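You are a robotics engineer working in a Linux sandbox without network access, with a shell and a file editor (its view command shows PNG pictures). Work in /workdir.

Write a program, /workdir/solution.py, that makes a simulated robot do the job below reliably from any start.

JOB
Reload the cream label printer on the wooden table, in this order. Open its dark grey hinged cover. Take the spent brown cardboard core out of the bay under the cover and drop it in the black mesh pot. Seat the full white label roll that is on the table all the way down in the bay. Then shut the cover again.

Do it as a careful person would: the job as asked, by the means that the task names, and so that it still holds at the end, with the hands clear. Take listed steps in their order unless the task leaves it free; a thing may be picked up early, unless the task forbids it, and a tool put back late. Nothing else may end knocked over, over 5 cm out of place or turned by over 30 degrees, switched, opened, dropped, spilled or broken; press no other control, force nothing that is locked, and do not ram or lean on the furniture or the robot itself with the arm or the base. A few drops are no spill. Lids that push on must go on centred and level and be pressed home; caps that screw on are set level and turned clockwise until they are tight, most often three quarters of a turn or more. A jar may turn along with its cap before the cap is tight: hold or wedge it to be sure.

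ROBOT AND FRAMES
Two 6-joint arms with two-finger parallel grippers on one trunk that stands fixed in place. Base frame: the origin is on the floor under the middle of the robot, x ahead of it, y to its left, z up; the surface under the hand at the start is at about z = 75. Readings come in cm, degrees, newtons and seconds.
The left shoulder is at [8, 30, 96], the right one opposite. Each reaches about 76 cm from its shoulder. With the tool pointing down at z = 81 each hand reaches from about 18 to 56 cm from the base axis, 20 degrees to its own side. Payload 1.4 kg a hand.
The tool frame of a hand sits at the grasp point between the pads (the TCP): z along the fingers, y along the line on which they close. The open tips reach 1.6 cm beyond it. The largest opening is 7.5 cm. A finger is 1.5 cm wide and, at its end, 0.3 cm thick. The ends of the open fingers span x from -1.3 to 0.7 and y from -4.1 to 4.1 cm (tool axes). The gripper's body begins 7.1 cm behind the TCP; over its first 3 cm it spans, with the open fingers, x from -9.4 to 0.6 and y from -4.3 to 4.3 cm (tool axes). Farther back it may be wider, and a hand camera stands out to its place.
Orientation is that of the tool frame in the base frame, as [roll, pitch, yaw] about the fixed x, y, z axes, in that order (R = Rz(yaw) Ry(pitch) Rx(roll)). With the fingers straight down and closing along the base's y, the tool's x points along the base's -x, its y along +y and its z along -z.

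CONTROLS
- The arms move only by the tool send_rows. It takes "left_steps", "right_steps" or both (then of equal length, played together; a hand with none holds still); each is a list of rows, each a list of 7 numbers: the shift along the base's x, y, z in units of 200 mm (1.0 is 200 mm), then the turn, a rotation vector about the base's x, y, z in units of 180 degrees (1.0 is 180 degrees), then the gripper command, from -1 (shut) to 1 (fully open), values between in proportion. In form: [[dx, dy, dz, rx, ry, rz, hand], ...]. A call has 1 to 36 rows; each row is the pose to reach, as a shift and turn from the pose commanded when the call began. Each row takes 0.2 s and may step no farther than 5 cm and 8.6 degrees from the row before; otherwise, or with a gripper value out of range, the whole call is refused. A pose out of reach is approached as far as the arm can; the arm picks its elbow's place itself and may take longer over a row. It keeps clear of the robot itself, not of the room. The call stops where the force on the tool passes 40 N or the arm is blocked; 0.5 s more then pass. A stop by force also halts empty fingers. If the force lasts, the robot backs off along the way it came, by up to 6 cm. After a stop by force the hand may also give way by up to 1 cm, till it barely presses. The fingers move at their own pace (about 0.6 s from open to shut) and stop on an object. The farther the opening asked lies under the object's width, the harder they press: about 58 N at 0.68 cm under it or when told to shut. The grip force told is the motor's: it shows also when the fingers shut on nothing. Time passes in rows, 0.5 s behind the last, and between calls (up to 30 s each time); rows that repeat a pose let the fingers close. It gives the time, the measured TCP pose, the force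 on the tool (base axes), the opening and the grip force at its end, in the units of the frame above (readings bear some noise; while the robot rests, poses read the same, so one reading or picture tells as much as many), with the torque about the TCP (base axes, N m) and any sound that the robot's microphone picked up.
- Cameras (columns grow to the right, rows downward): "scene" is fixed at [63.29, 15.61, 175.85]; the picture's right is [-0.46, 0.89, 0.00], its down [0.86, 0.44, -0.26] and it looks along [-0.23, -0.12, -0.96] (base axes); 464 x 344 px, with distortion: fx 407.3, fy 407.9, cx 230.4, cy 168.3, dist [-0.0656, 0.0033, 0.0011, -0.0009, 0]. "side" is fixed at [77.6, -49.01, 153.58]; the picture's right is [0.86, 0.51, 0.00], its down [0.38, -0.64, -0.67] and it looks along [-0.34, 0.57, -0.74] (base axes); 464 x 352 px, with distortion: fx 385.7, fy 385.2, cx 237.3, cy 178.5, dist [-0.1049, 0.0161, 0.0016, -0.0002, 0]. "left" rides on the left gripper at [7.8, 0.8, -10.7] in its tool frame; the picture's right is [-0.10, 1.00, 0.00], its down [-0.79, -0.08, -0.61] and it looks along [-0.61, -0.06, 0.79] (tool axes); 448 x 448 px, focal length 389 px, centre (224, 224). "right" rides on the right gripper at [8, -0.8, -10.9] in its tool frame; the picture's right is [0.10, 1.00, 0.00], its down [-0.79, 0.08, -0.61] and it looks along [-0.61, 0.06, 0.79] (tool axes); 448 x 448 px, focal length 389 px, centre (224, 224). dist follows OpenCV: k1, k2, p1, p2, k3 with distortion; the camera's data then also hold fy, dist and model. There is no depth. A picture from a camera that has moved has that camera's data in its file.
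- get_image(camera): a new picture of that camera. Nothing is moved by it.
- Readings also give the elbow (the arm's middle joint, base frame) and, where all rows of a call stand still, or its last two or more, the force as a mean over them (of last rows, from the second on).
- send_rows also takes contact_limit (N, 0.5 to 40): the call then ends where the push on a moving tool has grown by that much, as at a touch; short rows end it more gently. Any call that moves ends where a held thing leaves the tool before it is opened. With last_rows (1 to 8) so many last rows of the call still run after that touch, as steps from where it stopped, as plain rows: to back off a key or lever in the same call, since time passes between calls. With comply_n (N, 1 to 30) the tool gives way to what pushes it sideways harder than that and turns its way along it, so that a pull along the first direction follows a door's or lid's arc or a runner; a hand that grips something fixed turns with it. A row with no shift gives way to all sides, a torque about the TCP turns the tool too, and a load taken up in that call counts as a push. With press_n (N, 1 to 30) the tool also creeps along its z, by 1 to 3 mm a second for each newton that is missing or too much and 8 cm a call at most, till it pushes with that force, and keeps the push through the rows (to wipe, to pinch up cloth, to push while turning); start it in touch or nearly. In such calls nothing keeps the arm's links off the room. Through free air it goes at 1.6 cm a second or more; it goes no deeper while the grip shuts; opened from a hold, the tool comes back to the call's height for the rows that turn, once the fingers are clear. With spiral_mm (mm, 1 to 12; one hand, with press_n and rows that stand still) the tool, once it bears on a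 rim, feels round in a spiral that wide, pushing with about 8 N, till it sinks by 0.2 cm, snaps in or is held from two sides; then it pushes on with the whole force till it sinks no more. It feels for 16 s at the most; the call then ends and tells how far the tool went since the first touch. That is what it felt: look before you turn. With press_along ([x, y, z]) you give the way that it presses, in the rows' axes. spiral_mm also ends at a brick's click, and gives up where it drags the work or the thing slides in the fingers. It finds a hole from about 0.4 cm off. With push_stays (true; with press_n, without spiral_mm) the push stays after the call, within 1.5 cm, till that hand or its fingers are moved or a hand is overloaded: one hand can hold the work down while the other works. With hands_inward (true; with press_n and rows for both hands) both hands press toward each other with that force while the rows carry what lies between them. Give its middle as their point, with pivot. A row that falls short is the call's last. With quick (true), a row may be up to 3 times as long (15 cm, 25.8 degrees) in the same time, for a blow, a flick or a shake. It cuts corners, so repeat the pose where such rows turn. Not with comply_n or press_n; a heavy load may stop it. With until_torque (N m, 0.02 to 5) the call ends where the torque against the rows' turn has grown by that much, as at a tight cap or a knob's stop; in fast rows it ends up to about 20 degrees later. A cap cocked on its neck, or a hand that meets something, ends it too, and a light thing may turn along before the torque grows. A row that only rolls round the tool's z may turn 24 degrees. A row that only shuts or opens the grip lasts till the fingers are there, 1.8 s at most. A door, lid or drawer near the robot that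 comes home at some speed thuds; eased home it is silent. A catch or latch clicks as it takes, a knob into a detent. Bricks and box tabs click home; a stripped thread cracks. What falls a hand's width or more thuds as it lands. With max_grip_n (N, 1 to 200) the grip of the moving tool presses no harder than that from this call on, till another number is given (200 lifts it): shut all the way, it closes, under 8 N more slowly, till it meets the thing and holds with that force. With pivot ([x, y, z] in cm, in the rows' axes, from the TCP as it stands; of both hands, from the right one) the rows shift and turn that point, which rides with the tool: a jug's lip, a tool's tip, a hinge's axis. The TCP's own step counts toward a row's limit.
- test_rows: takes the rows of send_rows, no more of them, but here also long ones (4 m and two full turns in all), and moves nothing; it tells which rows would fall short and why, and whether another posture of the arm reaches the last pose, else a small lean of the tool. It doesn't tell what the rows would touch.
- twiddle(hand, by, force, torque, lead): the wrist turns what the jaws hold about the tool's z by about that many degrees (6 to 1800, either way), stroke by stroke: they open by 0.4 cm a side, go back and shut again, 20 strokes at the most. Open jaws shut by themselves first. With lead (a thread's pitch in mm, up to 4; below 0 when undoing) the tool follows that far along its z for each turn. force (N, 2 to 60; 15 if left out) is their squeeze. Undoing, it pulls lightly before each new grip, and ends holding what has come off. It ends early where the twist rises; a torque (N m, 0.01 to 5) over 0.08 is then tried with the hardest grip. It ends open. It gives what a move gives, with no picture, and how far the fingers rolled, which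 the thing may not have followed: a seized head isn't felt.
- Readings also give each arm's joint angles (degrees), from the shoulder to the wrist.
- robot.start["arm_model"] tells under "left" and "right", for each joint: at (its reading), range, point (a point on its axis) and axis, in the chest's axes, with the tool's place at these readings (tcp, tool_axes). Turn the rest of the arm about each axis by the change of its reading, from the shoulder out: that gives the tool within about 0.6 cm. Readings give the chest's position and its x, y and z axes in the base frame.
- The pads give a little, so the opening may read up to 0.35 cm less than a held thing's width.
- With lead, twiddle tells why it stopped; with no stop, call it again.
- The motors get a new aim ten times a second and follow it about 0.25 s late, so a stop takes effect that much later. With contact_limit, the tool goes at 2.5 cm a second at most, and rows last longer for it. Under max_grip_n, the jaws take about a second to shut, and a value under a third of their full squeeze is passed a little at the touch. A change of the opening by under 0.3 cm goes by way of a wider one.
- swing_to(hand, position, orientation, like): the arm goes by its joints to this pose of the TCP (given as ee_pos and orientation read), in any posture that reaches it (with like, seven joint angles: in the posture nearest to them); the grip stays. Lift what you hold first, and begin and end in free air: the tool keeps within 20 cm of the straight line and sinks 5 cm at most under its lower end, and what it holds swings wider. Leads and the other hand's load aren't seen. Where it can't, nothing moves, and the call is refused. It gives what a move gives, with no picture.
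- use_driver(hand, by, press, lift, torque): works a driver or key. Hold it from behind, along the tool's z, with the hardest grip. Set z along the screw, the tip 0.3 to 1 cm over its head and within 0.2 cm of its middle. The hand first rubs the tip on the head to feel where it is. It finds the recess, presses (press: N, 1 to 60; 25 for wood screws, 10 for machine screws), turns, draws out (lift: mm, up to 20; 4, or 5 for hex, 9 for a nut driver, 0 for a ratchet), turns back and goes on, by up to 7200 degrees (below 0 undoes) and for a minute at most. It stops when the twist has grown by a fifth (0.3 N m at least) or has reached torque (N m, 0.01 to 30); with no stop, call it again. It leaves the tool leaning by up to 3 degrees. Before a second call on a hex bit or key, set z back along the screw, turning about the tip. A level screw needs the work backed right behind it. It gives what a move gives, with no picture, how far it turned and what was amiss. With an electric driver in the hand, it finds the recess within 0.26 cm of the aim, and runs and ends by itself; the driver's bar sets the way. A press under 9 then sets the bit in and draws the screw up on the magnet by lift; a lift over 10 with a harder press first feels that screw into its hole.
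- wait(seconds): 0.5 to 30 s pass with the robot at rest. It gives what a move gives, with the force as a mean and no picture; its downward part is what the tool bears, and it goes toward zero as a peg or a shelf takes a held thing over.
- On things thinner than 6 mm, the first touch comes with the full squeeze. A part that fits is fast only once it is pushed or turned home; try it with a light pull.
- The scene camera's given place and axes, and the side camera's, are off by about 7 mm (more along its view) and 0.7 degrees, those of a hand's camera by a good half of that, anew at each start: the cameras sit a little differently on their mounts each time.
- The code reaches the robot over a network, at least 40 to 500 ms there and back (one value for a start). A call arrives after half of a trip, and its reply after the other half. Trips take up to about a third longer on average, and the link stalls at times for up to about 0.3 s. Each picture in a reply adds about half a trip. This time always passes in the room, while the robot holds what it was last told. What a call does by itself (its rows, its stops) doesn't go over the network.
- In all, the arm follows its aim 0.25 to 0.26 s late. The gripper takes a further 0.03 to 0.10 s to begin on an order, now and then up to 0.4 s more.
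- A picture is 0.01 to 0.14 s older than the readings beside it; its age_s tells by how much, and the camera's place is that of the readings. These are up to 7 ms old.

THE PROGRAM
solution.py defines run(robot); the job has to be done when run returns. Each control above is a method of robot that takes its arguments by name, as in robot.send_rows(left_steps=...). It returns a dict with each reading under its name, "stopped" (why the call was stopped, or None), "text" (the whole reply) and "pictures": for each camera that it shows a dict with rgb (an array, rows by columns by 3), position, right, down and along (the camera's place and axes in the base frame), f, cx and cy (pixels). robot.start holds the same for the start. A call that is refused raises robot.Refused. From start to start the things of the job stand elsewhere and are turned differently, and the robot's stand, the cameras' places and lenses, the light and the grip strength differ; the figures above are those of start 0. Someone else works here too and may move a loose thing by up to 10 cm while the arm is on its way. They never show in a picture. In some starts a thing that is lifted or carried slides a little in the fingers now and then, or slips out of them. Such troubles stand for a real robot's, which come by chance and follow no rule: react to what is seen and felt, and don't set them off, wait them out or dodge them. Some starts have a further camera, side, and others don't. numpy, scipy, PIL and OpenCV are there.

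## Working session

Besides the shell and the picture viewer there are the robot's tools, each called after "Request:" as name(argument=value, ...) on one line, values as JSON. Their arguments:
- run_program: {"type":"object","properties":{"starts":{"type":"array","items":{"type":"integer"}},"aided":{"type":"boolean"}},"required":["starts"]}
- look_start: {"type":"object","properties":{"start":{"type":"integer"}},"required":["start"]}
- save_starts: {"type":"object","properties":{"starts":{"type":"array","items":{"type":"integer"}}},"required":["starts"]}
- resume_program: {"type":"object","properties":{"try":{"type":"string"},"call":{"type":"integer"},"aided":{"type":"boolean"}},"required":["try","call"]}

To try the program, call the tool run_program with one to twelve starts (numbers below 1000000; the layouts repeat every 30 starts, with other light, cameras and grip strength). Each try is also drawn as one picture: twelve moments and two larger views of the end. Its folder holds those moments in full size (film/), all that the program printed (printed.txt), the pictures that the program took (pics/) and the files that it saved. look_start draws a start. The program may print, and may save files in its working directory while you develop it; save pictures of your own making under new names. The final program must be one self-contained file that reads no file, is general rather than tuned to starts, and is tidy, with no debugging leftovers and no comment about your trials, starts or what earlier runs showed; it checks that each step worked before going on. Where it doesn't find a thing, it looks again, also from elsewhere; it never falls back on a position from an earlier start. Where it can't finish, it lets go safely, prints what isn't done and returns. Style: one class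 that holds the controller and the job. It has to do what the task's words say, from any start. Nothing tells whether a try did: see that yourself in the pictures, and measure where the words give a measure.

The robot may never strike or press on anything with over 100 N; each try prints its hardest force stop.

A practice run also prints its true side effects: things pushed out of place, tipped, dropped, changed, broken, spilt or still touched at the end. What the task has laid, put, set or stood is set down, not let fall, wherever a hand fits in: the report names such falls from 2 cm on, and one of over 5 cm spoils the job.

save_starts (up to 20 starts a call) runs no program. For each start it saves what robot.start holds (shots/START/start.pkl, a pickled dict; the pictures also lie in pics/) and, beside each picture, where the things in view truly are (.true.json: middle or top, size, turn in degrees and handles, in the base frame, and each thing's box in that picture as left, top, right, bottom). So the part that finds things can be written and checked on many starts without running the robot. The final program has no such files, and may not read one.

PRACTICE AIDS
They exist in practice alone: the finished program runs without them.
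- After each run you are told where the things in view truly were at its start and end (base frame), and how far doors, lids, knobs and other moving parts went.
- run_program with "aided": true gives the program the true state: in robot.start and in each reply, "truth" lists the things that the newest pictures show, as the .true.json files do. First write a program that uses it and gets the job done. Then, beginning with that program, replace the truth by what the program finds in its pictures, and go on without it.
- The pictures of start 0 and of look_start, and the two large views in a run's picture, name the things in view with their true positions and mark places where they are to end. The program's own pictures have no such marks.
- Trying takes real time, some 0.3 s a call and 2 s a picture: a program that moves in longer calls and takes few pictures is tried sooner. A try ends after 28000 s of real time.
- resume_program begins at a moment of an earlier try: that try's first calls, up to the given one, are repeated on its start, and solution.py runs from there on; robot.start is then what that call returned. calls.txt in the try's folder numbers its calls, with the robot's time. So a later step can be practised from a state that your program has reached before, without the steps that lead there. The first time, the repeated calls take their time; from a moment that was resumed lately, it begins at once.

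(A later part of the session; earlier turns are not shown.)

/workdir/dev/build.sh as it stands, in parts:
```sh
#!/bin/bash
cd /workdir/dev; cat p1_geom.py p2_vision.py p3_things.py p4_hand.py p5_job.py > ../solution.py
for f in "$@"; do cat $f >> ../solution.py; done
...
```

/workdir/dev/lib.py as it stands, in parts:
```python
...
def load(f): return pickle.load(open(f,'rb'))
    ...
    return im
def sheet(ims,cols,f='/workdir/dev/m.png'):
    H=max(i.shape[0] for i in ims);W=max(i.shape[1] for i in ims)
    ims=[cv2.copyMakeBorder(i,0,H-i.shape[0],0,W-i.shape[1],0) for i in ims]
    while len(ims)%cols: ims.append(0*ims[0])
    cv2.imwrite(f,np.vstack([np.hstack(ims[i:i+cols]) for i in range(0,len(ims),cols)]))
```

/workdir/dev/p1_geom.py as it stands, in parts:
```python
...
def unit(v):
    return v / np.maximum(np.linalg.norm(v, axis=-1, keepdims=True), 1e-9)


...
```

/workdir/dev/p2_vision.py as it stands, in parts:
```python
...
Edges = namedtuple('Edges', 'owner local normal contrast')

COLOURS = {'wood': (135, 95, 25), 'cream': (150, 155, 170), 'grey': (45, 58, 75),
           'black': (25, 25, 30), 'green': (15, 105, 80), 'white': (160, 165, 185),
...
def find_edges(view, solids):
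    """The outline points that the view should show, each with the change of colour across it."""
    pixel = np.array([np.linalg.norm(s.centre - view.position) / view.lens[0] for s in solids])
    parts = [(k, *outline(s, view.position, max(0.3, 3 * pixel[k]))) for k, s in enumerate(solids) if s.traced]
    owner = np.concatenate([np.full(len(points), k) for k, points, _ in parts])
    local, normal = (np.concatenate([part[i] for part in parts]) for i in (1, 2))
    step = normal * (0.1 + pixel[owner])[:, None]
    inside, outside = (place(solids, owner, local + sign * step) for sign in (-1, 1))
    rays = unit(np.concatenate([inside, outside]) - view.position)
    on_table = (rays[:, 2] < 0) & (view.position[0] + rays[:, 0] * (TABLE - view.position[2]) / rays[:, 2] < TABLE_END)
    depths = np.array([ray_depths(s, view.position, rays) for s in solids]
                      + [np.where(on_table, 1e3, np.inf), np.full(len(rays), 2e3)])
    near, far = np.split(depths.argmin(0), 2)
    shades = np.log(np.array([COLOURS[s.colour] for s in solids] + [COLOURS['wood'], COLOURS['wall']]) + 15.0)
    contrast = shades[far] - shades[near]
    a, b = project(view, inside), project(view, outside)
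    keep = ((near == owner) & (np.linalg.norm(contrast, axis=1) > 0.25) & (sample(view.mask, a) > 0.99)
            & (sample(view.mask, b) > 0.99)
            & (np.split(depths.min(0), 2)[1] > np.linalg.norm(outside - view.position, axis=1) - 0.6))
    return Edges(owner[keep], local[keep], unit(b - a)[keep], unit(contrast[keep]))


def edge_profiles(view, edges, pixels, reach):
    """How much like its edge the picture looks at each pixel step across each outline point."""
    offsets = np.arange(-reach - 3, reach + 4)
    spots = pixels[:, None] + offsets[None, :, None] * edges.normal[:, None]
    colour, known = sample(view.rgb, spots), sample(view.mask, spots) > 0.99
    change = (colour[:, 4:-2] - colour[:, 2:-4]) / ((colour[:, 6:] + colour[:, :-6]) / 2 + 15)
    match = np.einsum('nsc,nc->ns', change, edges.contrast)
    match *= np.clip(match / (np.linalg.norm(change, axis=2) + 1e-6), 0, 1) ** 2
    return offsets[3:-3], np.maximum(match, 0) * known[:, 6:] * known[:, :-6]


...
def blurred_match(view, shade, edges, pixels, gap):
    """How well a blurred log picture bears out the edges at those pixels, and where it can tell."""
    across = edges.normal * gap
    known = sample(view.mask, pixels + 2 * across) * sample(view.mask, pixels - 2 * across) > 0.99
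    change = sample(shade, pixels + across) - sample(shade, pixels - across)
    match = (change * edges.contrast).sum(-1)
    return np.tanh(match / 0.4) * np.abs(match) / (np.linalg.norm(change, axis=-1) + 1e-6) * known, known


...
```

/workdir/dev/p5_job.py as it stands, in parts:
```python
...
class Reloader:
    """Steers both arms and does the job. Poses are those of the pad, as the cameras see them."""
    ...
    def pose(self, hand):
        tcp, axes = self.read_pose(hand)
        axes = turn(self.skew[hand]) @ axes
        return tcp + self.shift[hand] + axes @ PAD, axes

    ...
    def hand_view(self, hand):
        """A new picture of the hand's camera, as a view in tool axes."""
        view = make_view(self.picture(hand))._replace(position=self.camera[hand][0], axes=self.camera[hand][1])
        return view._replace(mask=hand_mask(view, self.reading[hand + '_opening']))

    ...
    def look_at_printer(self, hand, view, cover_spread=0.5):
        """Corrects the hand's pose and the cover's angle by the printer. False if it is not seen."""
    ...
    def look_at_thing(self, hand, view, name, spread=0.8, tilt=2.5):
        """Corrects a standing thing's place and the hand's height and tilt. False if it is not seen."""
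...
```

Request:
run_program(starts=[7,8,9,10,11,12,13,14,15,16], aided=true)

```text
start 7: the program ran to its end; ended at 188 s after 124 calls; force stops 0; side effects: none; picture: runs/011_start7/film.png
truly, at the start (base frame, cm): label printer lid middle [58.1, 3.0, 85.9], turned to -0.0 degrees (shut 0.0, open 105.0); pen pot middle [54.9, -16.9, 79.9], turned 42.0 degrees; label roll middle [59.7, 19.6, 79.0], turned -76.0 degrees; packing tape roll middle [54.9, 41.1, 81.0], turned -89.0 degrees; print button middle [48.4, 7.2, 85.6], slid to -0.0 (shut 0.0, open 0.3); printer power switch middle [48.4, -1.4, 85.6], turned to 12.0 degrees (shut -12.0, open 12.0); label printer middle [50.2, 3.0, 80.2], turned -90.0 degrees; label printer cord middle [73.3, -9.9, 78.5]
truly, at the end (base frame, cm): label printer lid middle [58.1, 3.0, 85.9], turned to -0.0 degrees (shut 0.0, open 105.0); spent label core middle [55.9, -16.7, 79.4], turned -121.0 degrees; pen pot middle [54.9, -16.9, 79.9], turned 42.0 degrees; label roll middle [58.8, 2.3, 81.0], turned -114.0 degrees; packing tape roll middle [54.9, 41.1, 81.0], turned -89.0 degrees; free end of the full spare tape roll middle [37.4, 84.0, 98.4], turned to 0.0 degrees (shut -10.0, open 178.0); full spare tape roll middle [36.0, 90.0, 98.4], turned -90.0 degrees; twelve volt two amp adapter box middle [15.0, 91.0, 98.4], turned -87.0 degrees; twelve volt two amp adapter box lid middle [15.0, 91.4, 100.8], turned to -0.0 degrees (shut 0.0, open 170.0)
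truly, parts that move: label printer lid turns from 0 (shut) to 105 (open) degrees: -0 at the start, -0 to 101.9 on the way, -0 at the end; print button slides from 0 (shut) to 3 (open) mm: -0 at the start, -0 to -0 on the way, -0 at the end; printer power switch turns from -12 (shut) to 12 (open) degrees: 12 at the start, 12 to 12 on the way, 12 at the end; free end of the full spare tape roll turns from -10 (shut) to 178 (open) degrees: 0 at the start, 0 to 0 on the way, 0 at the end; gashed adapter box lid turns from 0 (shut) to 170 (open) degrees: -0 at the start, -0 to -0 on the way, -0 at the end; flat adapter box lid turns from 0 (shut) to 170 (open) degrees: -0 at the start, -0 to -0 on the way, -0 at the end; twelve volt two amp adapter box lid turns from 0 (shut) to 170 (open) degrees: -0 at the start, -0 to -0 on the way, -0 at the end; long box lid turns from 0 (shut) to 170 (open) degrees: -0 at the start, -0 to -0 on the way, -0 at the end
c115 ['<module>', 'shut_cover'] None ['heard: click']
The printer is reloaded and its cover is shut.

start 8: the program ran to its end; ended at 194 s after 127 calls; force stops 0; side effects: none; picture: runs/011_start8/film.png
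truly, at the start (base frame, cm): label printer lid middle [53.1, -2.0, 85.9], turned to -0.0 degrees (shut 0.0, open 105.0); pen pot middle [51.1, -20.9, 79.9], turned -1.0 degrees; label roll middle [47.2, 14.5, 79.0], turned 74.0 degrees; packing tape roll middle [49.9, 36.1, 81.0], turned -89.0 degrees; free end of the packing tape roll middle [49.8, 42.0, 79.1], turned to 0.0 degrees (shut -10.0, open 178.0); printer power switch middle [43.4, -6.4, 85.6], turned to 12.0 degrees (shut -12.0, open 12.0); print button middle [43.4, 2.2, 85.6], slid to -0.0 (shut 0.0, open 0.3); label printer middle [45.2, -2.0, 80.2], turned -90.0 degrees; label printer cord middle [68.3, -14.9, 78.5]; small flat box lid middle [76.3, 53.1, 78.4], turned to -0.0 degrees (shut 0.0, open 170.0)
truly, at the end (base frame, cm): label printer lid middle [53.1, -2.0, 85.9], turned to -0.0 degrees (shut 0.0, open 105.0); spent label core middle [52.1, -20.4, 79.4], turned -106.0 degrees; pen pot middle [51.1, -20.9, 79.9], turned 0.0 degrees; label roll middle [53.8, -2.9, 81.0], turned 45.0 degrees; packing tape roll middle [49.9, 36.1, 81.0], turned -89.0 degrees; free end of the full spare tape roll middle [32.4, 79.0, 98.4], turned to 0.0 degrees (shut -10.0, open 178.0); full spare tape roll middle [31.0, 85.0, 98.4], turned -90.0 degrees; twelve volt two amp adapter box middle [10.0, 86.0, 98.4], turned -87.0 degrees
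truly, parts that move: label printer lid turns from 0 (shut) to 105 (open) degrees: -0 at the start, -0 to 105 on the way, -0 at the end; free end of the packing tape roll turns from -10 (shut) to 178 (open) degrees: 0 at the start, 0 to 0 on the way, 0 at the end; printer power switch turns from -12 (shut) to 12 (open) degrees: 12 at the start, 12 to 12 on the way, 12 at the end; print button slides from 0 (shut) to 3 (open) mm: -0 at the start, -0 to -0 on the way, -0 at the end; small flat box lid turns from 0 (shut) to 170 (open) degrees: -0 at the start, -0 to -0 on the way, -0 at the end; free end of the full spare tape roll turns from -10 (shut) to 178 (open) degrees: 0 at the start, 0 to 0 on the way, 0 at the end; gashed adapter box lid turns from 0 (shut) to 170 (open) degrees: -0 at the start, -0 to -0 on the way, -0 at the end; flat adapter box lid turns from 0 (shut) to 170 (open) degrees: -0 at the start, -0 to -0 on the way, -0 at the end
c118 ['<module>', 'shut_cover'] None ['heard: click']
The printer is reloaded and its cover is shut.

start 9: the program ran to its end; ended at 83 s after 44 calls; force stops 0; side effects: none; picture: runs/011_start9/film.png
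truly, at the start (base frame, cm): label printer lid middle [48.1, 3.0, 85.9], turned to -0.0 degrees (shut 0.0, open 105.0); pen pot middle [45.2, -31.3, 79.9], turned -130.0 degrees; label roll middle [46.9, 17.5, 79.0], turned -86.0 degrees; packing tape roll middle [44.9, 41.1, 81.0], turned -89.0 degrees; print button middle [38.4, 7.2, 85.6], slid to -0.0 (shut 0.0, open 0.3); label printer middle [40.2, 3.0, 80.2], turned -90.0 degrees; printer power switch middle [38.4, -1.4, 85.6], turned to 12.0 degrees (shut -12.0, open 12.0); label printer cord middle [63.3, -9.9, 78.5]; flat adapter box lid middle [78.7, 31.6, 79.8], turned to -0.0 degrees (shut 0.0, open 170.0); flat adapter box middle [78.7, 31.2, 77.4], turned -92.0 degrees; gashed adapter box lid middle [78.6, 19.9, 79.8], turned to -0.0 degrees (shut 0.0, open 170.0); gashed adapter box middle [78.6, 19.5, 77.4], turned -92.0 degrees; long box middle [79.6, 45.7, 78.9], turned -95.0 degrees; label printer plug middle [74.7, -4.9, 77.1], turned -86.0 degrees
truly, at the end (base frame, cm): label printer lid middle [56.3, 3.0, 92.3], turned to 103.2 degrees (shut 0.0, open 105.0); spent label core middle [48.3, 3.0, 81.0], turned -90.0 degrees; pen pot middle [45.2, -31.3, 79.9], turned -130.0 degrees; label roll middle [46.9, 17.5, 79.0], turned -86.0 degrees; printer roll bay top [48.2, 3.0, 77.0], turned -90.0 degrees; label printer middle [40.2, 3.0, 80.2], turned -90.0 degrees; printer power switch middle [38.4, -1.3, 85.6], turned to 12.0 degrees (shut -12.0, open 12.0); print button middle [38.4, 7.2, 85.6], slid to -0.0 (shut 0.0, open 0.3); label printer cord middle [63.3, -9.9, 78.5]; packing tape roll middle [44.9, 41.1, 81.0], turned -89.0 degrees; label printer plug middle [74.7, -4.9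, 77.1], turned -86.0 degrees; gashed adapter box lid middle [78.6, 19.9, 79.8], turned to -0.0 degrees (shut 0.0, open 170.0); gashed adapter box middle [78.6, 19.5, 77.4], turned -92.0 degrees; flat adapter box lid middle [78.7, 31.6, 79.8], turned to -0.0 degrees (shut 0.0, open 170.0); flat adapter box middle [78.7, 31.2, 77.4], turned -92.0 degrees
truly, parts that move: label printer lid turns from 0 (shut) to 105 (open) degrees: -0 at the start, -0 to 103.2 on the way, 103.2 at the end; print button slides from 0 (shut) to 3 (open) mm: -0 at the start, -0 to -0 on the way, -0 at the end; printer power switch turns from -12 (shut) to 12 (open) degrees: 12 at the start, 12 to 12 on the way, 12 at the end; flat adapter box lid turns from 0 (shut) to 170 (open) degrees: -0 at the start, -0 to -0 on the way, -0 at the end; gashed adapter box lid turns from 0 (shut) to 170 (open) degrees: -0 at the start, -0 to -0 on the way, -0 at the end
c44 trouble: the core is not to be seen
Stopped: the core is not to be seen. Not done: dropping the core in the pot, seating the roll, shutting the cover.

start 10: the program ran to its end; ended at 237 s after 133 calls; force stops 0; side effects: none; picture: runs/011_start10/film.png
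truly, at the start (base frame, cm): label printer lid middle [58.1, -2.0, 85.9], turned to -0.0 degrees (shut 0.0, open 105.0); pen pot middle [53.3, -17.4, 79.9], turned -13.0 degrees; label roll middle [62.8, 18.3, 79.0], turned -89.0 degrees; packing tape roll middle [54.9, 36.1, 81.0], turned -89.0 degrees; printer power switch middle [48.4, -6.4, 85.6], turned to 12.0 degrees (shut -12.0, open 12.0); print button middle [48.4, 2.2, 85.6], slid to -0.0 (shut 0.0, open 0.3); label printer middle [50.2, -2.0, 80.2], turned -90.0 degrees; label printer cord middle [73.3, -14.9, 78.5]
truly, at the end (base frame, cm): label printer lid middle [58.2, -2.1, 85.9], turned to -0.0 degrees (shut 0.0, open 105.0); spent label core middle [54.4, -17.1, 79.4], turned -115.0 degrees; pen pot middle [53.3, -17.4, 79.9], turned -13.0 degrees; label roll middle [59.1, -2.9, 81.0], turned -128.0 degrees; packing tape roll middle [54.9, 36.1, 81.0], turned -89.0 degrees
truly, parts that move: label printer lid turns from 0 (shut) to 105 (open) degrees: -0 at the start, -0 to 105 on the way, -0 at the end; printer power switch turns from -12 (shut) to 12 (open) degrees: 12 at the start, 12 to 12 on the way, 12 at the end; print button slides from 0 (shut) to 3 (open) mm: -0 at the start, -0 to -0 on the way, -0 at the end; gashed adapter box lid turns from 0 (shut) to 170 (open) degrees: -0 at the start, -0 to -0 on the way, -0 at the end; flat adapter box lid turns from 0 (shut) to 170 (open) degrees: -0 at the start, -0 to -0 on the way, -0 at the end; long box lid turns from 0 (shut) to 170 (open) degrees: -0 at the start, -0 to -0 on the way, -0 at the end
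c124 ['<module>', 'shut_cover'] None ['heard: click']
The printer is reloaded and its cover is shut.

start 11: the program ran to its end; ended at 189 s after 123 calls; force stops 0; side effects: none; picture: runs/011_start11/film.png
truly, at the start (base frame, cm): label printer lid middle [53.1, -2.0, 85.9], turned to -0.0 degrees (shut 0.0, open 105.0); pen pot middle [43.4, -35.2, 79.9], turned 166.0 degrees; label roll middle [45.9, 13.1, 79.0], turned 51.0 degrees; packing tape roll middle [49.9, 36.1, 81.0], turned -89.0 degrees; free end of the packing tape roll middle [49.8, 42.0, 79.1], turned to 0.0 degrees (shut -10.0, open 178.0); printer power switch middle [43.4, -6.4, 85.6], turned to 12.0 degrees (shut -12.0, open 12.0); print button middle [43.4, 2.2, 85.6], slid to -0.0 (shut 0.0, open 0.3); label printer middle [45.2, -2.0, 80.2], turned -90.0 degrees; label printer cord middle [68.3, -14.9, 78.5]; small flat box lid middle [76.3, 53.1, 78.4], turned to -0.0 degrees (shut 0.0, open 170.0)
truly, at the end (base frame, cm): label printer lid middle [53.1, -2.0, 85.9], turned to -0.0 degrees (shut 0.0, open 105.0); spent label core middle [44.1, -35.1, 79.4], turned -128.0 degrees; pen pot middle [43.4, -35.2, 79.9], turned 166.0 degrees; label roll middle [53.7, -2.8, 81.0], turned 28.0 degrees; free end of the full spare tape roll middle [32.4, 79.0, 98.4], turned to 0.0 degrees (shut -10.0, open 178.0); packing tape roll middle [49.9, 36.1, 81.0], turned -89.0 degrees; full spare tape roll middle [31.0, 85.0, 98.4], turned -90.0 degrees; twelve volt two amp adapter box middle [10.0, 86.0, 98.4], turned -87.0 degrees; twelve volt two amp adapter box lid middle [10.0, 86.4, 100.8], turned to -0.0 degrees (shut 0.0, open 170.0)
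truly, parts that move: label printer lid turns from 0 (shut) to 105 (open) degrees: -0 at the start, -0 to 105 on the way, -0 at the end; free end of the packing tape roll turns from -10 (shut) to 178 (open) degrees: 0 at the start, 0 to 0 on the way, 0 at the end; printer power switch turns from -12 (shut) to 12 (open) degrees: 12 at the start, 12 to 12 on the way, 12 at the end; print button slides from 0 (shut) to 3 (open) mm: -0 at the start, -0 to -0 on the way, -0 at the end; small flat box lid turns from 0 (shut) to 170 (open) degrees: -0 at the start, -0 to -0 on the way, -0 at the end; twelve volt two amp adapter box lid turns from 0 (shut) to 170 (open) degrees: -0 at the start, -0 to -0 on the way, -0 at the end; free end of the full spare tape roll turns from -10 (shut) to 178 (open) degrees: 0 at the start, 0 to 0 on the way, 0 at the end; gashed adapter box lid turns from 0 (shut) to 170 (open) degrees: -0 at the start, -0 to -0 on the way, -0 at the end
c114 ['<module>', 'shut_cover'] None ['heard: click']
The printer is reloaded and its cover is shut.

start 12: the program ran to its end; ended at 223 s after 125 calls; force stops 0; side effects: none; picture: runs/011_start12/film.png
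truly, at the start (base frame, cm): label printer lid middle [53.1, -2.0, 85.9], turned to -0.0 degrees (shut 0.0, open 105.0); pen pot middle [51.5, -26.1, 79.9], turned -170.0 degrees; label roll middle [53.1, 14.5, 79.0], turned -78.0 degrees; packing tape roll middle [49.9, 36.1, 81.0], turned -89.0 degrees; free end of the packing tape roll middle [49.8, 42.0, 79.1], turned to 0.0 degrees (shut -10.0, open 178.0); printer power switch middle [43.4, -6.4, 85.6], turned to 12.0 degrees (shut -12.0, open 12.0); print button middle [43.4, 2.2, 85.6], slid to -0.0 (shut 0.0, open 0.3); label printer middle [45.2, -2.0, 80.2], turned -90.0 degrees; label printer cord middle [68.3, -14.9, 78.5]; flat adapter box lid middle [83.7, 26.6, 79.8], turned to -0.0 degrees (shut 0.0, open 170.0)
truly, at the end (base frame, cm): label printer lid middle [53.6, -1.9, 85.9], turned to -0.0 degrees (shut 0.0, open 105.0); spent label core middle [52.1, -26.2, 79.4], turned -116.0 degrees; pen pot middle [51.5, -26.1, 79.9], turned -170.0 degrees; label roll middle [54.2, -2.9, 81.0], turned -114.0 degrees; packing tape roll middle [49.9, 36.1, 81.0], turned -89.0 degrees
truly, parts that move: label printer lid turns from 0 (shut) to 105 (open) degrees: -0 at the start, -0 to 105 on the way, -0 at the end; free end of the packing tape roll turns from -10 (shut) to 178 (open) degrees: 0 at the start, 0 to 0 on the way, 0 at the end; printer power switch turns from -12 (shut) to 12 (open) degrees: 12 at the start, 12 to 12 on the way, 12 at the end; print button slides from 0 (shut) to 3 (open) mm: -0 at the start, -0 to -0 on the way, -0 at the end; flat adapter box lid turns from 0 (shut) to 170 (open) degrees: -0 at the start, -0 to -0 on the way, -0 at the end; gashed adapter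 box lid turns from 0 (shut) to 170 (open) degrees: -0 at the start, -0 to -0 on the way, -0 at the end; long box lid turns from 0 (shut) to 170 (open) degrees: -0 at the start, -0 to -0 on the way, -0 at the end
c116 ['<module>', 'shut_cover'] None ['heard: click']
The printer is reloaded and its cover is shut.

start 13: the program ran to its end; ended at 205 s after 126 calls; force stops 0; side effects: none; picture: runs/011_start13/film.png
truly, at the start (base frame, cm): label printer lid middle [48.1, 8.0, 85.9], turned to -0.0 degrees (shut 0.0, open 105.0); pen pot middle [36.5, -15.1, 79.9], turned 74.0 degrees; label roll middle [39.6, 29.3, 79.0], turned -169.0 degrees; print button middle [38.4, 12.2, 85.6], slid to -0.0 (shut 0.0, open 0.3); packing tape roll middle [44.9, 46.1, 81.0], turned -89.0 degrees; label printer middle [40.2, 8.0, 80.2], turned -90.0 degrees; printer power switch middle [38.4, 3.6, 85.6], turned to 12.0 degrees (shut -12.0, open 12.0); label printer cord middle [63.3, -4.9, 78.5]; gashed adapter box lid middle [78.6, 24.9, 79.8], turned to -0.0 degrees (shut 0.0, open 170.0); flat adapter box lid middle [78.7, 36.6, 79.8], turned to -0.0 degrees (shut 0.0, open 170.0); gashed adapter box middle [78.6, 24.5, 77.4], turned -92.0 degrees; flat adapter box middle [78.7, 36.2, 77.4], turned -92.0 degrees; long box lid middle [79.6, 50.4, 82.9], turned to -0.0 degrees (shut 0.0, open 170.0)
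truly, at the end (base frame, cm): label printer lid middle [48.1, 8.0, 85.9], turned to -0.0 degrees (shut 0.0, open 105.0); spent label core middle [37.4, -14.7, 79.4], turned -113.0 degrees; pen pot middle [36.5, -15.2, 79.9], turned 73.0 degrees; label roll middle [48.6, 7.1, 81.0], turned 149.0 degrees; packing tape roll middle [44.9, 46.1, 81.0], turned -89.0 degrees; print button middle [38.4, 12.2, 85.6], slid to -0.0 (shut 0.0, open 0.3)
truly, parts that move: label printer lid turns from 0 (shut) to 105 (open) degrees: -0 at the start, -0 to 103.9 on the way, -0 at the end; print button slides from 0 (shut) to 3 (open) mm: -0 at the start, -0 to -0 on the way, -0 at the end; printer power switch turns from -12 (shut) to 12 (open) degrees: 12 at the start, 12 to 12 on the way, 12 at the end; gashed adapter box lid turns from 0 (shut) to 170 (open) degrees: -0 at the start, -0 to -0 on the way, -0 at the end; flat adapter box lid turns from 0 (shut) to 170 (open) degrees: -0 at the start, -0 to -0 on the way, -0 at the end; long box lid turns from 0 (shut) to 170 (open) degrees: -0 at the start, -0 to -0 on the way, -0 at the end
c117 ['<module>', 'shut_cover'] None ['heard: click']
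The printer is reloaded and its cover is shut.

start 14: the program ran to its end; ended at 209 s after 126 calls; force stops 0; side effects: none; picture: runs/011_start14/film.png
truly, at the start (base frame, cm): label printer lid middle [48.1, -2.0, 85.9], turned to -0.0 degrees (shut 0.0, open 105.0); pen pot middle [47.7, -24.0, 79.9], turned 49.0 degrees; label roll middle [48.8, 18.2, 79.0], turned -152.0 degrees; packing tape roll middle [44.9, 36.1, 81.0], turned -89.0 degrees; printer power switch middle [38.4, -6.4, 85.6], turned to 12.0 degrees (shut -12.0, open 12.0); print button middle [38.4, 2.2, 85.6], slid to -0.0 (shut 0.0, open 0.3); label printer middle [40.2, -2.0, 80.2], turned -90.0 degrees; label printer cord middle [63.3, -14.9, 78.5]; flat adapter box lid middle [78.7, 26.6, 79.8], turned to -0.0 degrees (shut 0.0, open 170.0); small flat box lid middle [71.3, 53.1, 78.4], turned to -0.0 degrees (shut 0.0, open 170.0); flat adapter box middle [78.7, 26.2, 77.4], turned -92.0 degrees; small flat box middle [71.7, 53.1, 76.7], turned -90.0 degrees; long box lid middle [79.6, 40.4, 82.9], turned to -0.0 degrees (shut 0.0, open 170.0); label printer plug middle [74.7, -9.9, 77.1], turned -86.0 degrees; gashed adapter box lid middle [78.6, 14.9, 79.8], turned to -0.0 degrees (shut 0.0, open 170.0); long box middle [79.6, 40.7, 78.9], turned -95.0 degrees
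truly, at the end (base frame, cm): label printer lid middle [48.1, -2.0, 85.9], turned to -0.0 degrees (shut 0.0, open 105.0); spent label core middle [49.3, -23.6, 79.4], turned -111.0 degrees; pen pot middle [47.7, -24.0, 79.9], turned 49.0 degrees; label roll middle [48.7, -2.9, 81.0], turned -179.0 degrees; packing tape roll middle [44.9, 36.1, 81.0], turned -89.0 degrees
truly, parts that move: label printer lid turns from 0 (shut) to 105 (open) degrees: -0 at the start, -0 to 104.2 on the way, -0 at the end; printer power switch turns from -12 (shut) to 12 (open) degrees: 12 at the start, 12 to 12 on the way, 12 at the end; print button slides from 0 (shut) to 3 (open) mm: -0 at the start, -0 to -0 on the way, -0 at the end; flat adapter box lid turns from 0 (shut) to 170 (open) degrees: -0 at the start, -0 to -0 on the way, -0 at the end; small flat box lid turns from 0 (shut) to 170 (open) degrees: -0 at the start, -0 to -0 on the way, -0 at the end; long box lid turns from 0 (shut) to 170 (open) degrees: -0 at the start, -0 to -0 on the way, -0 at the end; gashed adapter box lid turns from 0 (shut) to 170 (open) degrees: -0 at the start, -0 to -0 on the way, -0 at the end; free end of the full spare tape roll turns from -10 (shut) to 178 (open) degrees: 0 at the start, 0 to 0 on the way, 0 at the end
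c117 ['<module>', 'shut_cover'] None ['heard: click']
The printer is reloaded and its cover is shut.

start 15: the program ran to its end; ended at 83 s after 44 calls; force stops 0; side effects: none; picture: runs/011_start15/film.png
truly, at the start (base frame, cm): label printer lid middle [48.1, 8.0, 85.9], turned to -0.0 degrees (shut 0.0, open 105.0); pen pot middle [44.4, -11.9, 79.9], turned -119.0 degrees; label roll middle [49.9, 27.1, 79.0], turned 18.0 degrees; print button middle [38.4, 12.2, 85.6], slid to -0.0 (shut 0.0, open 0.3); packing tape roll middle [44.9, 46.1, 81.0], turned -89.0 degrees; label printer middle [40.2, 8.0, 80.2], turned -90.0 degrees; printer power switch middle [38.4, 3.6, 85.6], turned to 12.0 degrees (shut -12.0, open 12.0); label printer cord middle [63.3, -4.9, 78.5]; gashed adapter box lid middle [78.6, 24.9, 79.8], turned to -0.0 degrees (shut 0.0, open 170.0); flat adapter box lid middle [78.7, 36.6, 79.8], turned to -0.0 degrees (shut 0.0, open 170.0); gashed adapter box middle [78.6, 24.5, 77.4], turned -92.0 degrees; flat adapter box middle [78.7, 36.2, 77.4], turned -92.0 degrees
truly, at the end (base frame, cm): label printer lid middle [56.2, 8.0, 92.3], turned to 102.3 degrees (shut 0.0, open 105.0); spent label core middle [48.3, 8.0, 81.0], turned -90.0 degrees; pen pot middle [44.4, -11.9, 79.9], turned -119.0 degrees; label roll middle [49.9, 27.1, 79.0], turned 18.0 degrees; printer roll bay top [48.2, 8.0, 77.0], turned -90.0 degrees; label printer middle [40.2, 8.0, 80.2], turned -90.0 degrees; printer power switch middle [38.4, 3.6, 85.6], turned to 12.0 degrees (shut -12.0, open 12.0); print button middle [38.4, 12.2, 85.6], slid to -0.0 (shut 0.0, open 0.3); label printer cord middle [63.3, -4.9,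 78.5]; packing tape roll middle [44.9, 46.1, 81.0], turned -89.0 degrees; label printer plug middle [74.7, 0.1, 77.1], turned -86.0 degrees; gashed adapter box lid middle [78.6, 24.9, 79.8], turned to -0.0 degrees (shut 0.0, open 170.0); gashed adapter box middle [78.6, 24.5, 77.4], turned -92.0 degrees; flat adapter box lid middle [78.7, 36.6, 79.8], turned to -0.0 degrees (shut 0.0, open 170.0); flat adapter box middle [78.7, 36.2, 77.4], turned -92.0 degrees
truly, parts that move: label printer lid turns from 0 (shut) to 105 (open) degrees: -0 at the start, -0 to 102.3 on the way, 102.3 at the end; print button slides from 0 (shut) to 3 (open) mm: -0 at the start, -0 to -0 on the way, -0 at the end; printer power switch turns from -12 (shut) to 12 (open) degrees: 12 at the start, 12 to 12 on the way, 12 at the end; gashed adapter box lid turns from 0 (shut) to 170 (open) degrees: -0 at the start, -0 to -0 on the way, -0 at the end; flat adapter box lid turns from 0 (shut) to 170 (open) degrees: -0 at the start, -0 to -0 on the way, -0 at the end
c44 trouble: the core is not to be seen
Stopped: the core is not to be seen. Not done: dropping the core in the pot, seating the roll, shutting the cover.

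start 16: the program ran to its end; ended at 191 s after 123 calls; force stops 0; side effects: none; picture: runs/011_start16/film.png
truly, at the start (base frame, cm): label printer lid middle [48.1, 3.0, 85.9], turned to -0.0 degrees (shut 0.0, open 105.0); pen pot middle [43.6, -31.5, 79.9], turned 155.0 degrees; label roll middle [51.3, 25.5, 79.0], turned -1.0 degrees; packing tape roll middle [44.9, 41.1, 81.0], turned -89.0 degrees; print button middle [38.4, 7.2, 85.6], slid to -0.0 (shut 0.0, open 0.3); label printer middle [40.2, 3.0, 80.2], turned -90.0 degrees; printer power switch middle [38.4, -1.4, 85.6], turned to 12.0 degrees (shut -12.0, open 12.0); label printer cord middle [63.3, -9.9, 78.5]; flat adapter box lid middle [78.7, 31.6, 79.8], turned to -0.0 degrees (shut 0.0, open 170.0); flat adapter box middle [78.7, 31.2, 77.4], turned -92.0 degrees; gashed adapter box lid middle [78.6, 19.9, 79.8], turned to -0.0 degrees (shut 0.0, open 170.0); gashed adapter box middle [78.6, 19.5, 77.4], turned -92.0 degrees; long box lid middle [79.6, 45.4, 82.9], turned to -0.0 degrees (shut 0.0, open 170.0); small flat box lid middle [71.3, 58.1, 78.4], turned to -0.0 degrees (shut 0.0, open 170.0); label printer plug middle [74.7, -4.9, 77.1], turned -86.0 degrees; long box middle [79.6, 45.7, 78.9], turned -95.0 degrees
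truly, at the end (base frame, cm): label printer lid middle [48.1, 3.0, 85.9], turned to -0.0 degrees (shut 0.0, open 105.0); spent label core middle [44.9, -31.4, 79.4], turned -124.0 degrees; pen pot middle [43.6, -31.5, 79.9], turned 155.0 degrees; label roll middle [48.8, 2.0, 81.0], turned -46.0 degrees; packing tape roll middle [44.9, 41.1, 81.0], turned -89.0 degrees
truly, parts that move: label printer lid turns from 0 (shut) to 105 (open) degrees: -0 at the start, -0 to 103.4 on the way, -0 at the end; print button slides from 0 (shut) to 3 (open) mm: -0 at the start, -0 to -0 on the way, -0 at the end; printer power switch turns from -12 (shut) to 12 (open) degrees: 12 at the start, 12 to 12 on the way, 12 at the end; flat adapter box lid turns from 0 (shut) to 170 (open) degrees: -0 at the start, -0 to -0 on the way, -0 at the end; gashed adapter box lid turns from 0 (shut) to 170 (open) degrees: -0 at the start, -0 to -0 on the way, -0 at the end; long box lid turns from 0 (shut) to 170 (open) degrees: -0 at the start, -0 to -0 on the way, -0 at the end; small flat box lid turns from 0 (shut) to 170 (open) degrees: -0 at the start, -0 to -0 on the way, -0 at the end
c114 ['<module>', 'shut_cover'] None ['heard: click']
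The printer is reloaded and its cover is shut.
```

```bash
cd /workdir/dev; python3 summ2.py ../runs/011_* | grep -v 'let_go\|shut_cover/travel lid\|travel core\|^    o'; cat > ov.py <<'E'
import sys,cv2,glob,numpy as np
cols=int(sys.argv[1]);ims=[]
for a in sys.argv[2:]:
    d,ns=a.split(':')
    for n in ns.split(','):
        f=glob.glob(f'/workdir/runs/{d}/f{int(n):03d}_*.jpg')[0]
        im=cv2.imread(f);c=np.zeros((448,448,3),np.uint8);im=im[:448,:448];c[:im.shape[0],:im.shape[1]]=im
        cv2.putText(c,d,(3,440),0,.45,(0,255,255),1);ims.append(cv2.resize(c,(380,380),interpolation=cv2.INTER_AREA))
while len(ims)%cols: ims.append(0*ims[0])
cv2.imwrite('/workdir/dev/m.png',np.vstack([np.hstack(ims[i:i+cols]) for i in range(0,len(ims),cols)]))
E
tail -4 ../runs/011_start9/log.txt ../runs/011_start15/log.txt | cut -c1-150
```

```text
../runs/011_start10 maxF (15.7, '107', 'load_roll/settle') low 20load:0.58 30thin:0.67 39load:0.38 40prin:0.50
    c29 open_cover/push_cover_open printer (50.2,-2.0,80.2),0)->(50.3,-2.0,80.2),0)
    c122 shut_cover/travel roll (59.1,-2.8,81.0),0)->(59.1,-2.9,81.0),0)
../runs/011_start11 maxF (16.2, '31', 'open_cover/push_cover_open') low 18load:0.59 19load:0.42 37load:0.45
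    c35 push_cover_open/travel lid 102.9->103.4
    c103 load_roll/settle lid 103.4->105.0
    c103 load_roll/settle printer (45.2,-2.0,80.2),0)->(45.3,-2.0,80.2),0)
    c104 load_roll/settle printer (45.3,-2.0,80.2),0)->(45.3,-1.9,80.3),0)
    c105 load_roll/settle printer (45.3,-1.9,80.3),0)->(45.3,-1.9,80.2),0)
    c108 <module>/load_roll printer (45.3,-1.9,80.3),0)->(45.3,-1.9,80.2),0)
../runs/011_start12 maxF (17.3, '105', 'load_roll/settle') low 15thin:0.59 17thin:0.62 18load:0.62 19load:0.50 29thin:0.69 38load:0.46
    c27 open_cover/push_cover_open printer (45.2,-2.0,80.2),0)->(45.5,-2.0,80.2),0)
    c31 push_cover_open/travel lid 104.5->104.8
    c56 remove_core/carry lid 104.8->104.9
    c105 load_roll/settle lid 104.9->105.0
    c106 load_roll/settle printer (45.5,-2.0,80.2),0)->(45.7,-1.7,80.3),0)
    c107 load_roll/settle printer (45.7,-1.7,80.3),0)->(45.8,-1.6,80.4),1)
    c108 load_roll/settle printer (45.8,-1.6,80.4),1)->(45.7,-1.6,80.2),0)
    c110 <module>/load_roll printer (45.7,-1.6,80.3),0)->(45.7,-1.6,80.2),0)
../runs/011_start13 maxF (9.7, '40', 'sight_printer/travel') low 16thin:0.59 17prin:0.63 18thin:0.67 19load:0.59 20load:0.49 39load:0.60
    c56 take/grip lid 103.7->103.8
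    c71 remove_core/travel pot (36.5,-15.1,79.9),0)->(36.5,-15.2,79.9),0)
    c111 <module>/load_roll lid 103.8->103.9
../runs/011_start14 maxF (10.0, '115', 'shut_cover/travel') low 2nter:0.54 3nter:0.27 4nter:0.26 17thin:0.64 19thin:0.69 20load:0.57 21load:0.50 39load:0.57
    c111 <module>/load_roll lid 104.1->104.2
    c115 shut_cover/travel roll (48.7,-2.8,81.0),0)->(48.7,-2.9,81.0),0)
../runs/011_start15 maxF (7.1, '39', 'sight_printer/travel') low 16thin:0.52
    TROUBLE the core is not to be seen
../runs/011_start16 maxF (10.0, '38', 'sight_printer/travel') low 14thin:0.57 16thin:0.59 18load:0.47 36load:0.51
    c20 lift_cover/travel lid 26.2->26.1
    c108 <module>/load_roll lid 103.3->103.4
../runs/011_start7 maxF (12.5, '8', 'sight_printer/travel') low 18load:0.69 19load:0.52 28thin:0.66 29thin:0.64 30thin:0.68 38load:0.58
    c31 open_cover/push_cover_open printer (50.2,3.0,80.2),0)->(50.3,3.0,80.2),0)
    c34 push_cover_open/travel lid 101.5->101.8
../runs/011_start8 maxF (14.0, '93', 'load_roll/carry') low 16thin:0.58 18thin:0.57 19load:0.52 20load:0.57 31load:0.63 38load:0.44
    c30 open_cover/push_cover_open printer (45.2,-2.0,80.2),0)->(45.3,-2.0,80.2),0)
    c33 push_cover_open/travel lid 104.1->104.2
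    c57 remove_core/carry lid 104.2->104.3
    c108 load_roll/settle lid 104.3->105.0
../runs/011_start9 maxF (10.2, '10', 'sight_printer/travel') low 17thin:0.54
    c32 push_cover_open/travel lid 103.1->103.2
    TROUBLE the core is not to be seentail: option used in invalid context -- 4
```

```bash
cd /workdir/dev; python3 ov.py 4 011_start9:17 011_start15:16 011_start12:15,17 011_start7:28,29,30 011_start10:40; grep -A8 '^c27 ' ../runs/011_start12/log.txt | cut -c1-150;  grep -B8 '^c27 ' ../runs/011_start12/log.txt | cut -c1-150
```

```text
c27 t52.1 l open_cover/push_cover_open n27 [58.94, -3.41, 97.39] [-178.1, 60.5, 178.0] F [-6.4, 3.8, -1.2] o 0.35 0.1 q4 61.1 lag [-0.08  0.15 -0.52]
      TRUTH label printer lid 102.3
c28 t53.5 l push_cover_open/settle n3 [59.5, -3.4, 97.44] [-178.0, 60.7, 178.2] F [-5.8, 3.9, -1.1] o 0.35 0.1 q4 59.1 lag [-0.08  0.15 -0.52]
      TRUTH label printer lid 104.4
c29 t55.0 l push_cover_open/settle n3 [60.01, -3.37, 98.05] [-177.1, 61.3, 179.1] F [-0.1, -1.5, 1.0] o 0.35 0.0 q4 57.2 lag [ 0.27  0.19 -0.3 ]
      TRUTH label printer lid 104.5
c30 t56.2 l push_cover_open/settle n2 [60.02, -3.38, 98.01] [-177.2, 61.3, 179.0] F [0.2, -2.1, 1.6] o 0.35 0.0 q4 57.2 lag [ 0.24  0.2  -0.55]
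      TRUTH label printer lid 104.8
c31 t57.6 l push_cover_open/travel n3 [55.81, -3.4, 96.72] [-179.3, 58.2, 176.9] F [4.7, -3.8, 0.8] o 0.35 0.1 q4 68.7 lag [0. 0. 0.]
  fit010 look_at_printer seen 0.75 n 364 x [-0.25  1.45 -0.53  1.01  2.87  3.22 20.7 ] dx [ 0.25  0.19 -0.03  0.22 -0.2   0.1  -5.3 ]
c23 t41.1 l push_cover_open/set_opening n2 [41.9, -3.0, 97.03] [-179.5, 27.5, 176.8] F [5.2, -4.5, 2.0] o 0.35 0.0 q4 57.2 lag [0. 0. 0.]
c24 t43.5 l push_cover_open/travel n7 [43.65, -3.58, 90.83] [-177.2, 53.7, 178.8] F [-1.8, -0.4, -1.3] o 0.35 0.2 q4 100.1 lag [0. 0. 0.]
c25 t44.7 l push_cover_open/settle n2 [43.7, -3.53, 90.77] [-177.3, 53.6, 178.8] F [-1.4, -0.8, 1.2] o 0.35 0.1 q4 100.1 lag [0. 0. 0.]
c26 t45.9 l push_cover_open/settle n2 [43.59, -3.36, 90.22] [-177.6, 53.4, 178.5] F [0.0, -0.2, 1.9] o 0.35 0.0 q4 100.9 lag [-0.08  0.15 -0.52]
      TRUTH label printer lid 99.1
      TRUTH spent label core ((53.5, -2.0, 81.0), 0)
      TRUTH label printer ((45.5, -2.0, 80.2), 0)
c27 t52.1 l open_cover/push_cover_open n27 [58.94, -3.41, 97.39] [-178.1, 60.5, 178.0] F [-6.4, 3.8, -1.2] o 0.35 0.1 q4 61.1 lag [-0.08  0.15 -0.52]
```

View /workdir/dev/m.png

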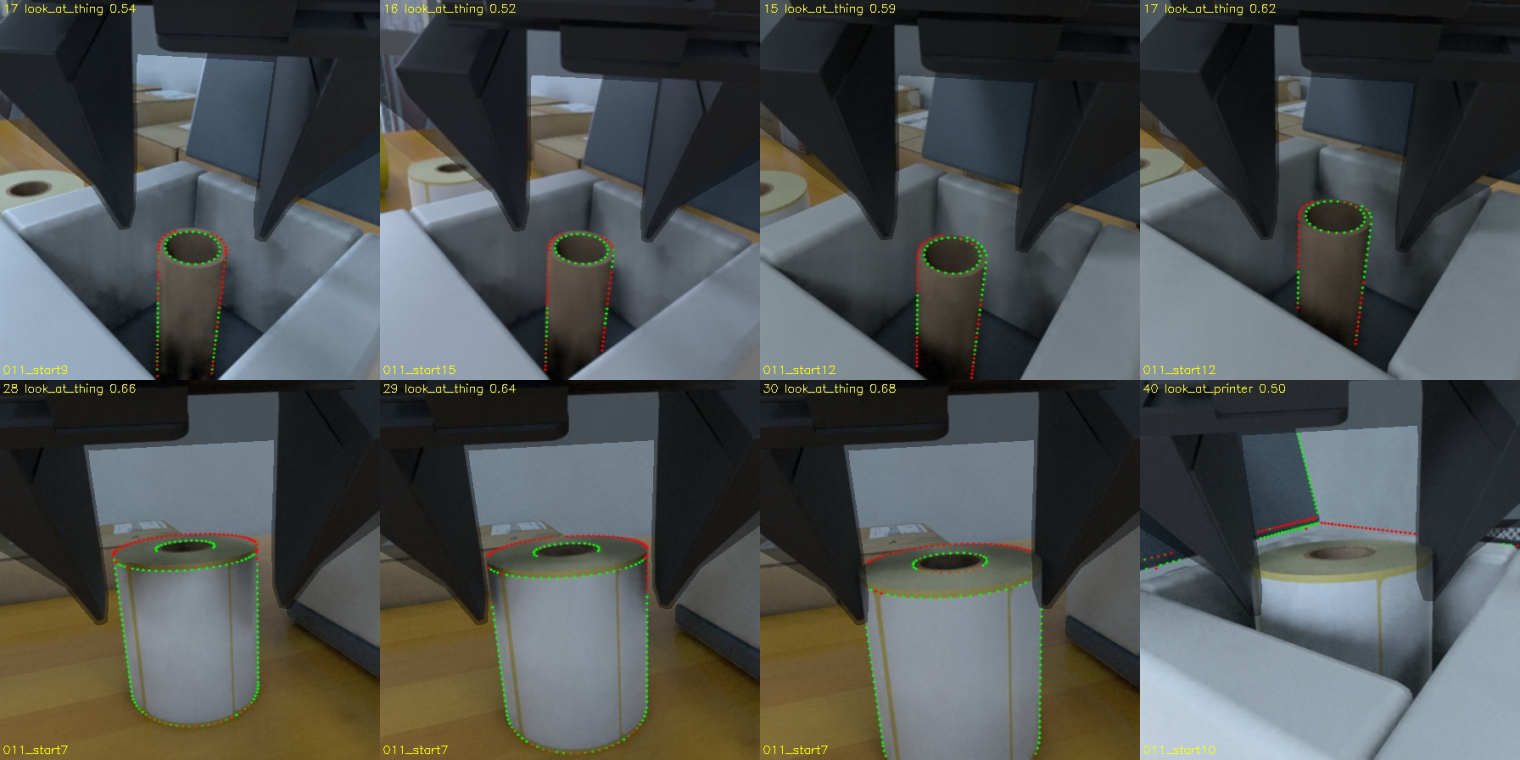

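```bash
cd /workdir/dev; cp -r . ../dev_v1 2>/dev/null; python3 - <<'E'
s=open('p2_vision.py').read()
s=s.replace("""    return Edges(owner[keep], local[keep], unit(b - a)[keep], unit(contrast[keep]))
""","""    return Edges(owner[keep], local[keep], unit(b - a)[keep], contrast[keep])


def likeness(change, contrast):
    \"\"\"How much of a change of colour goes the way of the contrast, less where it also goes otherwise.\"\"\"
    match = (change * unit(contrast)).sum(-1)
    return match * np.abs(match) / (np.linalg.norm(change, axis=-1) + 1e-6)


def hue_of(shades):
    return shades - shades.mean(-1, keepdims=True)
""")
s=s.replace("""    match = np.einsum('nsc,nc->ns', change, edges.contrast)
    match *= np.clip(match / (np.linalg.norm(change, axis=2) + 1e-6), 0, 1) ** 2
    return""","""    contrast = edges.contrast[:, None]
    tinted = np.linalg.norm(hue_of(contrast), axis=-1) > 0.2        # shade may swap light and dark, but not hues
    match = np.maximum(likeness(change, contrast), HUE_GAIN * likeness(hue_of(change), hue_of(contrast)) * tinted)
    return""")
s=s.replace("""    match = (change * edges.contrast).sum(-1)
    return np.tanh(match / 0.4) * np.abs(match) / (np.linalg.norm(change, axis=-1) + 1e-6) * known, known""","""    match = (change * unit(edges.contrast)).sum(-1)
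    return np.tanh(match / 0.4) * np.abs(match) / (np.linalg.norm(change, axis=-1) + 1e-6) * known, known""")
s=s.replace("COLOURS = {","HUE_GAIN = 2.0\nCOLOURS = {")
open('p2_vision.py','w').write(s)
E
cat >> lib.py <<'E'
def restore(f):
    d=load(f); j=Reloader.__new__(Reloader); j.__dict__.update(d['state']); j.reading=d['reading']; j.clutter=[]
    j.picture=lambda cam: d['pic']; cam=f.split('_')[-1][:-4]
    return j,cam,d
def calls(run,who):
    out=[];cur=None
    for l in open(run+'/log.txt'):
        w=l.split()
        if len(w)==3 and w[1]=='image': cur=f'{run}/s{int(w[0][1:]):03d}_{w[2]}.pkl'
        if l.startswith('  fit') and w[1]==who: out.append((cur,float(w[3])))
    return out
E
sed -i 's/^def load(f): .*/import __main__\ndef load(f): return pickle.load(open(f,"rb"))/' lib.py
cat > t8.py <<'E'
exec(open('lib.py').read())
import copy
rows={}
for run in sorted(glob.glob('../runs/01[01]_*'))[::2]+['../runs/011_start9']:
    for f,old in calls(run,'look_at_thing'):
        j,cam,d=restore(f)
        name='roll' if cam=='left' else 'core' if 'core' in j.things else 'pot'
        v=j.hand_view(cam)
        if name=='core': j.look_at_printer(cam,v)
        r=[old]
        for g,off in ((0,0),(2,0),(3,0),(0,5),(2,5),(3,5)):
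            HUE_GAIN=g; k=copy.copy(j); k.things=dict(j.things); k.shift=dict(j.shift); k.skew=dict(j.skew)
            a,t=k.things[name]; k.things[name]=a,t+j.pose(cam)[1][:,1]*(1,1,0)*(off if name!='core' else off*.65)
            _f=fit; got=[]
            def spy(*a): got.append(_f(*a)); return got[-1]
            fit=spy; k.look_at_thing(cam,v,name,*((.5,.3) if name=='core' else (.4,1))); fit=_f
            r.append(got[0][1])
        rows.setdefault(name,[]).append(r)
for n,r in rows.items():
    r=np.array(r); print(n,len(r)); print(' min',r.min(0),'\n med',np.median(r,0),'\n max',r.max(0))
E
time python3 t8.py; grep -h look_at_load ../runs/01[01]_*/log.txt | awk '$4>0.66' | sed 's/.*dx//' | tr -d '[]' | awk '{printf "%s %s %s | ", $1,$3,$5} END{print ""}' | cut -c1-1500
```

```text
core 17
 min [0.54 0.55 0.91 0.94 0.21 0.18 0.2 ] 
 med [0.63 0.65 0.94 0.96 0.29 0.25 0.29] 
 max [0.8  0.83 0.97 0.99 0.72 0.94 0.95]
pot 32
 min [0.75 0.73 0.76 0.73 0.11 0.17 0.22] 
 med [0.91 0.91 0.91 0.88 0.29 0.37 0.39] 
 max [1.   1.   1.   1.   0.71 0.72 0.73]
roll 40
 min [0.67 0.69 0.79 0.79 0.1  0.13 0.15] 
 med [0.87 0.88 0.9  0.9  0.17 0.2  0.21] 
 max [0.92 0.92 0.93 0.93 0.53 0.54 0.55]
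0.12 0.04 -2.43 | -0.01 0.01 0.04 | 0.02 0.02 -0.11 | 0.01 -0.01 0.04 | 0. -0.01 0.04 | -0.01 -0. 0.29 | -0. -0.01 -0.13 | 0.01 -0.01 0.06 | 0.01 -0.01 0.06 | -0.07 0.07 0.36 | -0.01 -0. 0.27 | -0.01 0. -0.18 | 0.01 -0.01 0.02 | 0.01 -0.01 0.07 | -0.02 0. 0.22 | 0. -0.01 -0.16 | -0. -0. -0.02 | 0.01 -0.01 0.08 | -0.02 -0. -0.75 | 0.01 -0.01 0.13 | 0. -0.01 -0.08 | 0.01 -0.01 0.05 | 0.01 -0.01 0.04 | 0. 0. 0.14 | -0.01 -0. -0.2 | 0.01 -0.01 0.07 | 0.01 -0.02 0.01 | 0.05 -0.05 -0.43 | -0.01 0.01 0.18 | 0. -0.04 -0.29 | 0. 0. 0.05 | 0.01 -0.01 0.02 | 0.46 0.45 -0.69 | -0.01 0.01 -0.07 | 0.23 0.31 0.03 | 0. -0. 0.07 | 0. -0.01 0.35 | -0.01 0.01 -0.16 | 0.02 -0.02 0.13 | 0.01 -0.01 0.06 | 0.02 -0.05 0.25 | -0.01 0.01 -0.08 | 0.01 -0.01 0.06 | 0.01 -0.01 0.07 | 0.01 -0.01 0.13 | 0.03 0.08 -0.23 | 0.01 -0.01 0.11 | 0.01 -0.01 0.04 | 0. -0.1 -0.21 | 0.01 -0.02 0.26 | 0.19 0.31 0.65 | 0.01 -0.01 0.08 | 0.01 -0.01 0.05 | -0.04 0.01 -0.36 | 0. -0.01 -0.13 | -0. -0. -0.05 | 0. -0. 0.02 | 0.01 -0.01 0.05 | 0. -0.01 -0.12 | 0. -0. 0.03 | 0.01 -0.02 0.03 | 
real	1m13.851s
user	1m14.131s
sys	0m3.720s
```

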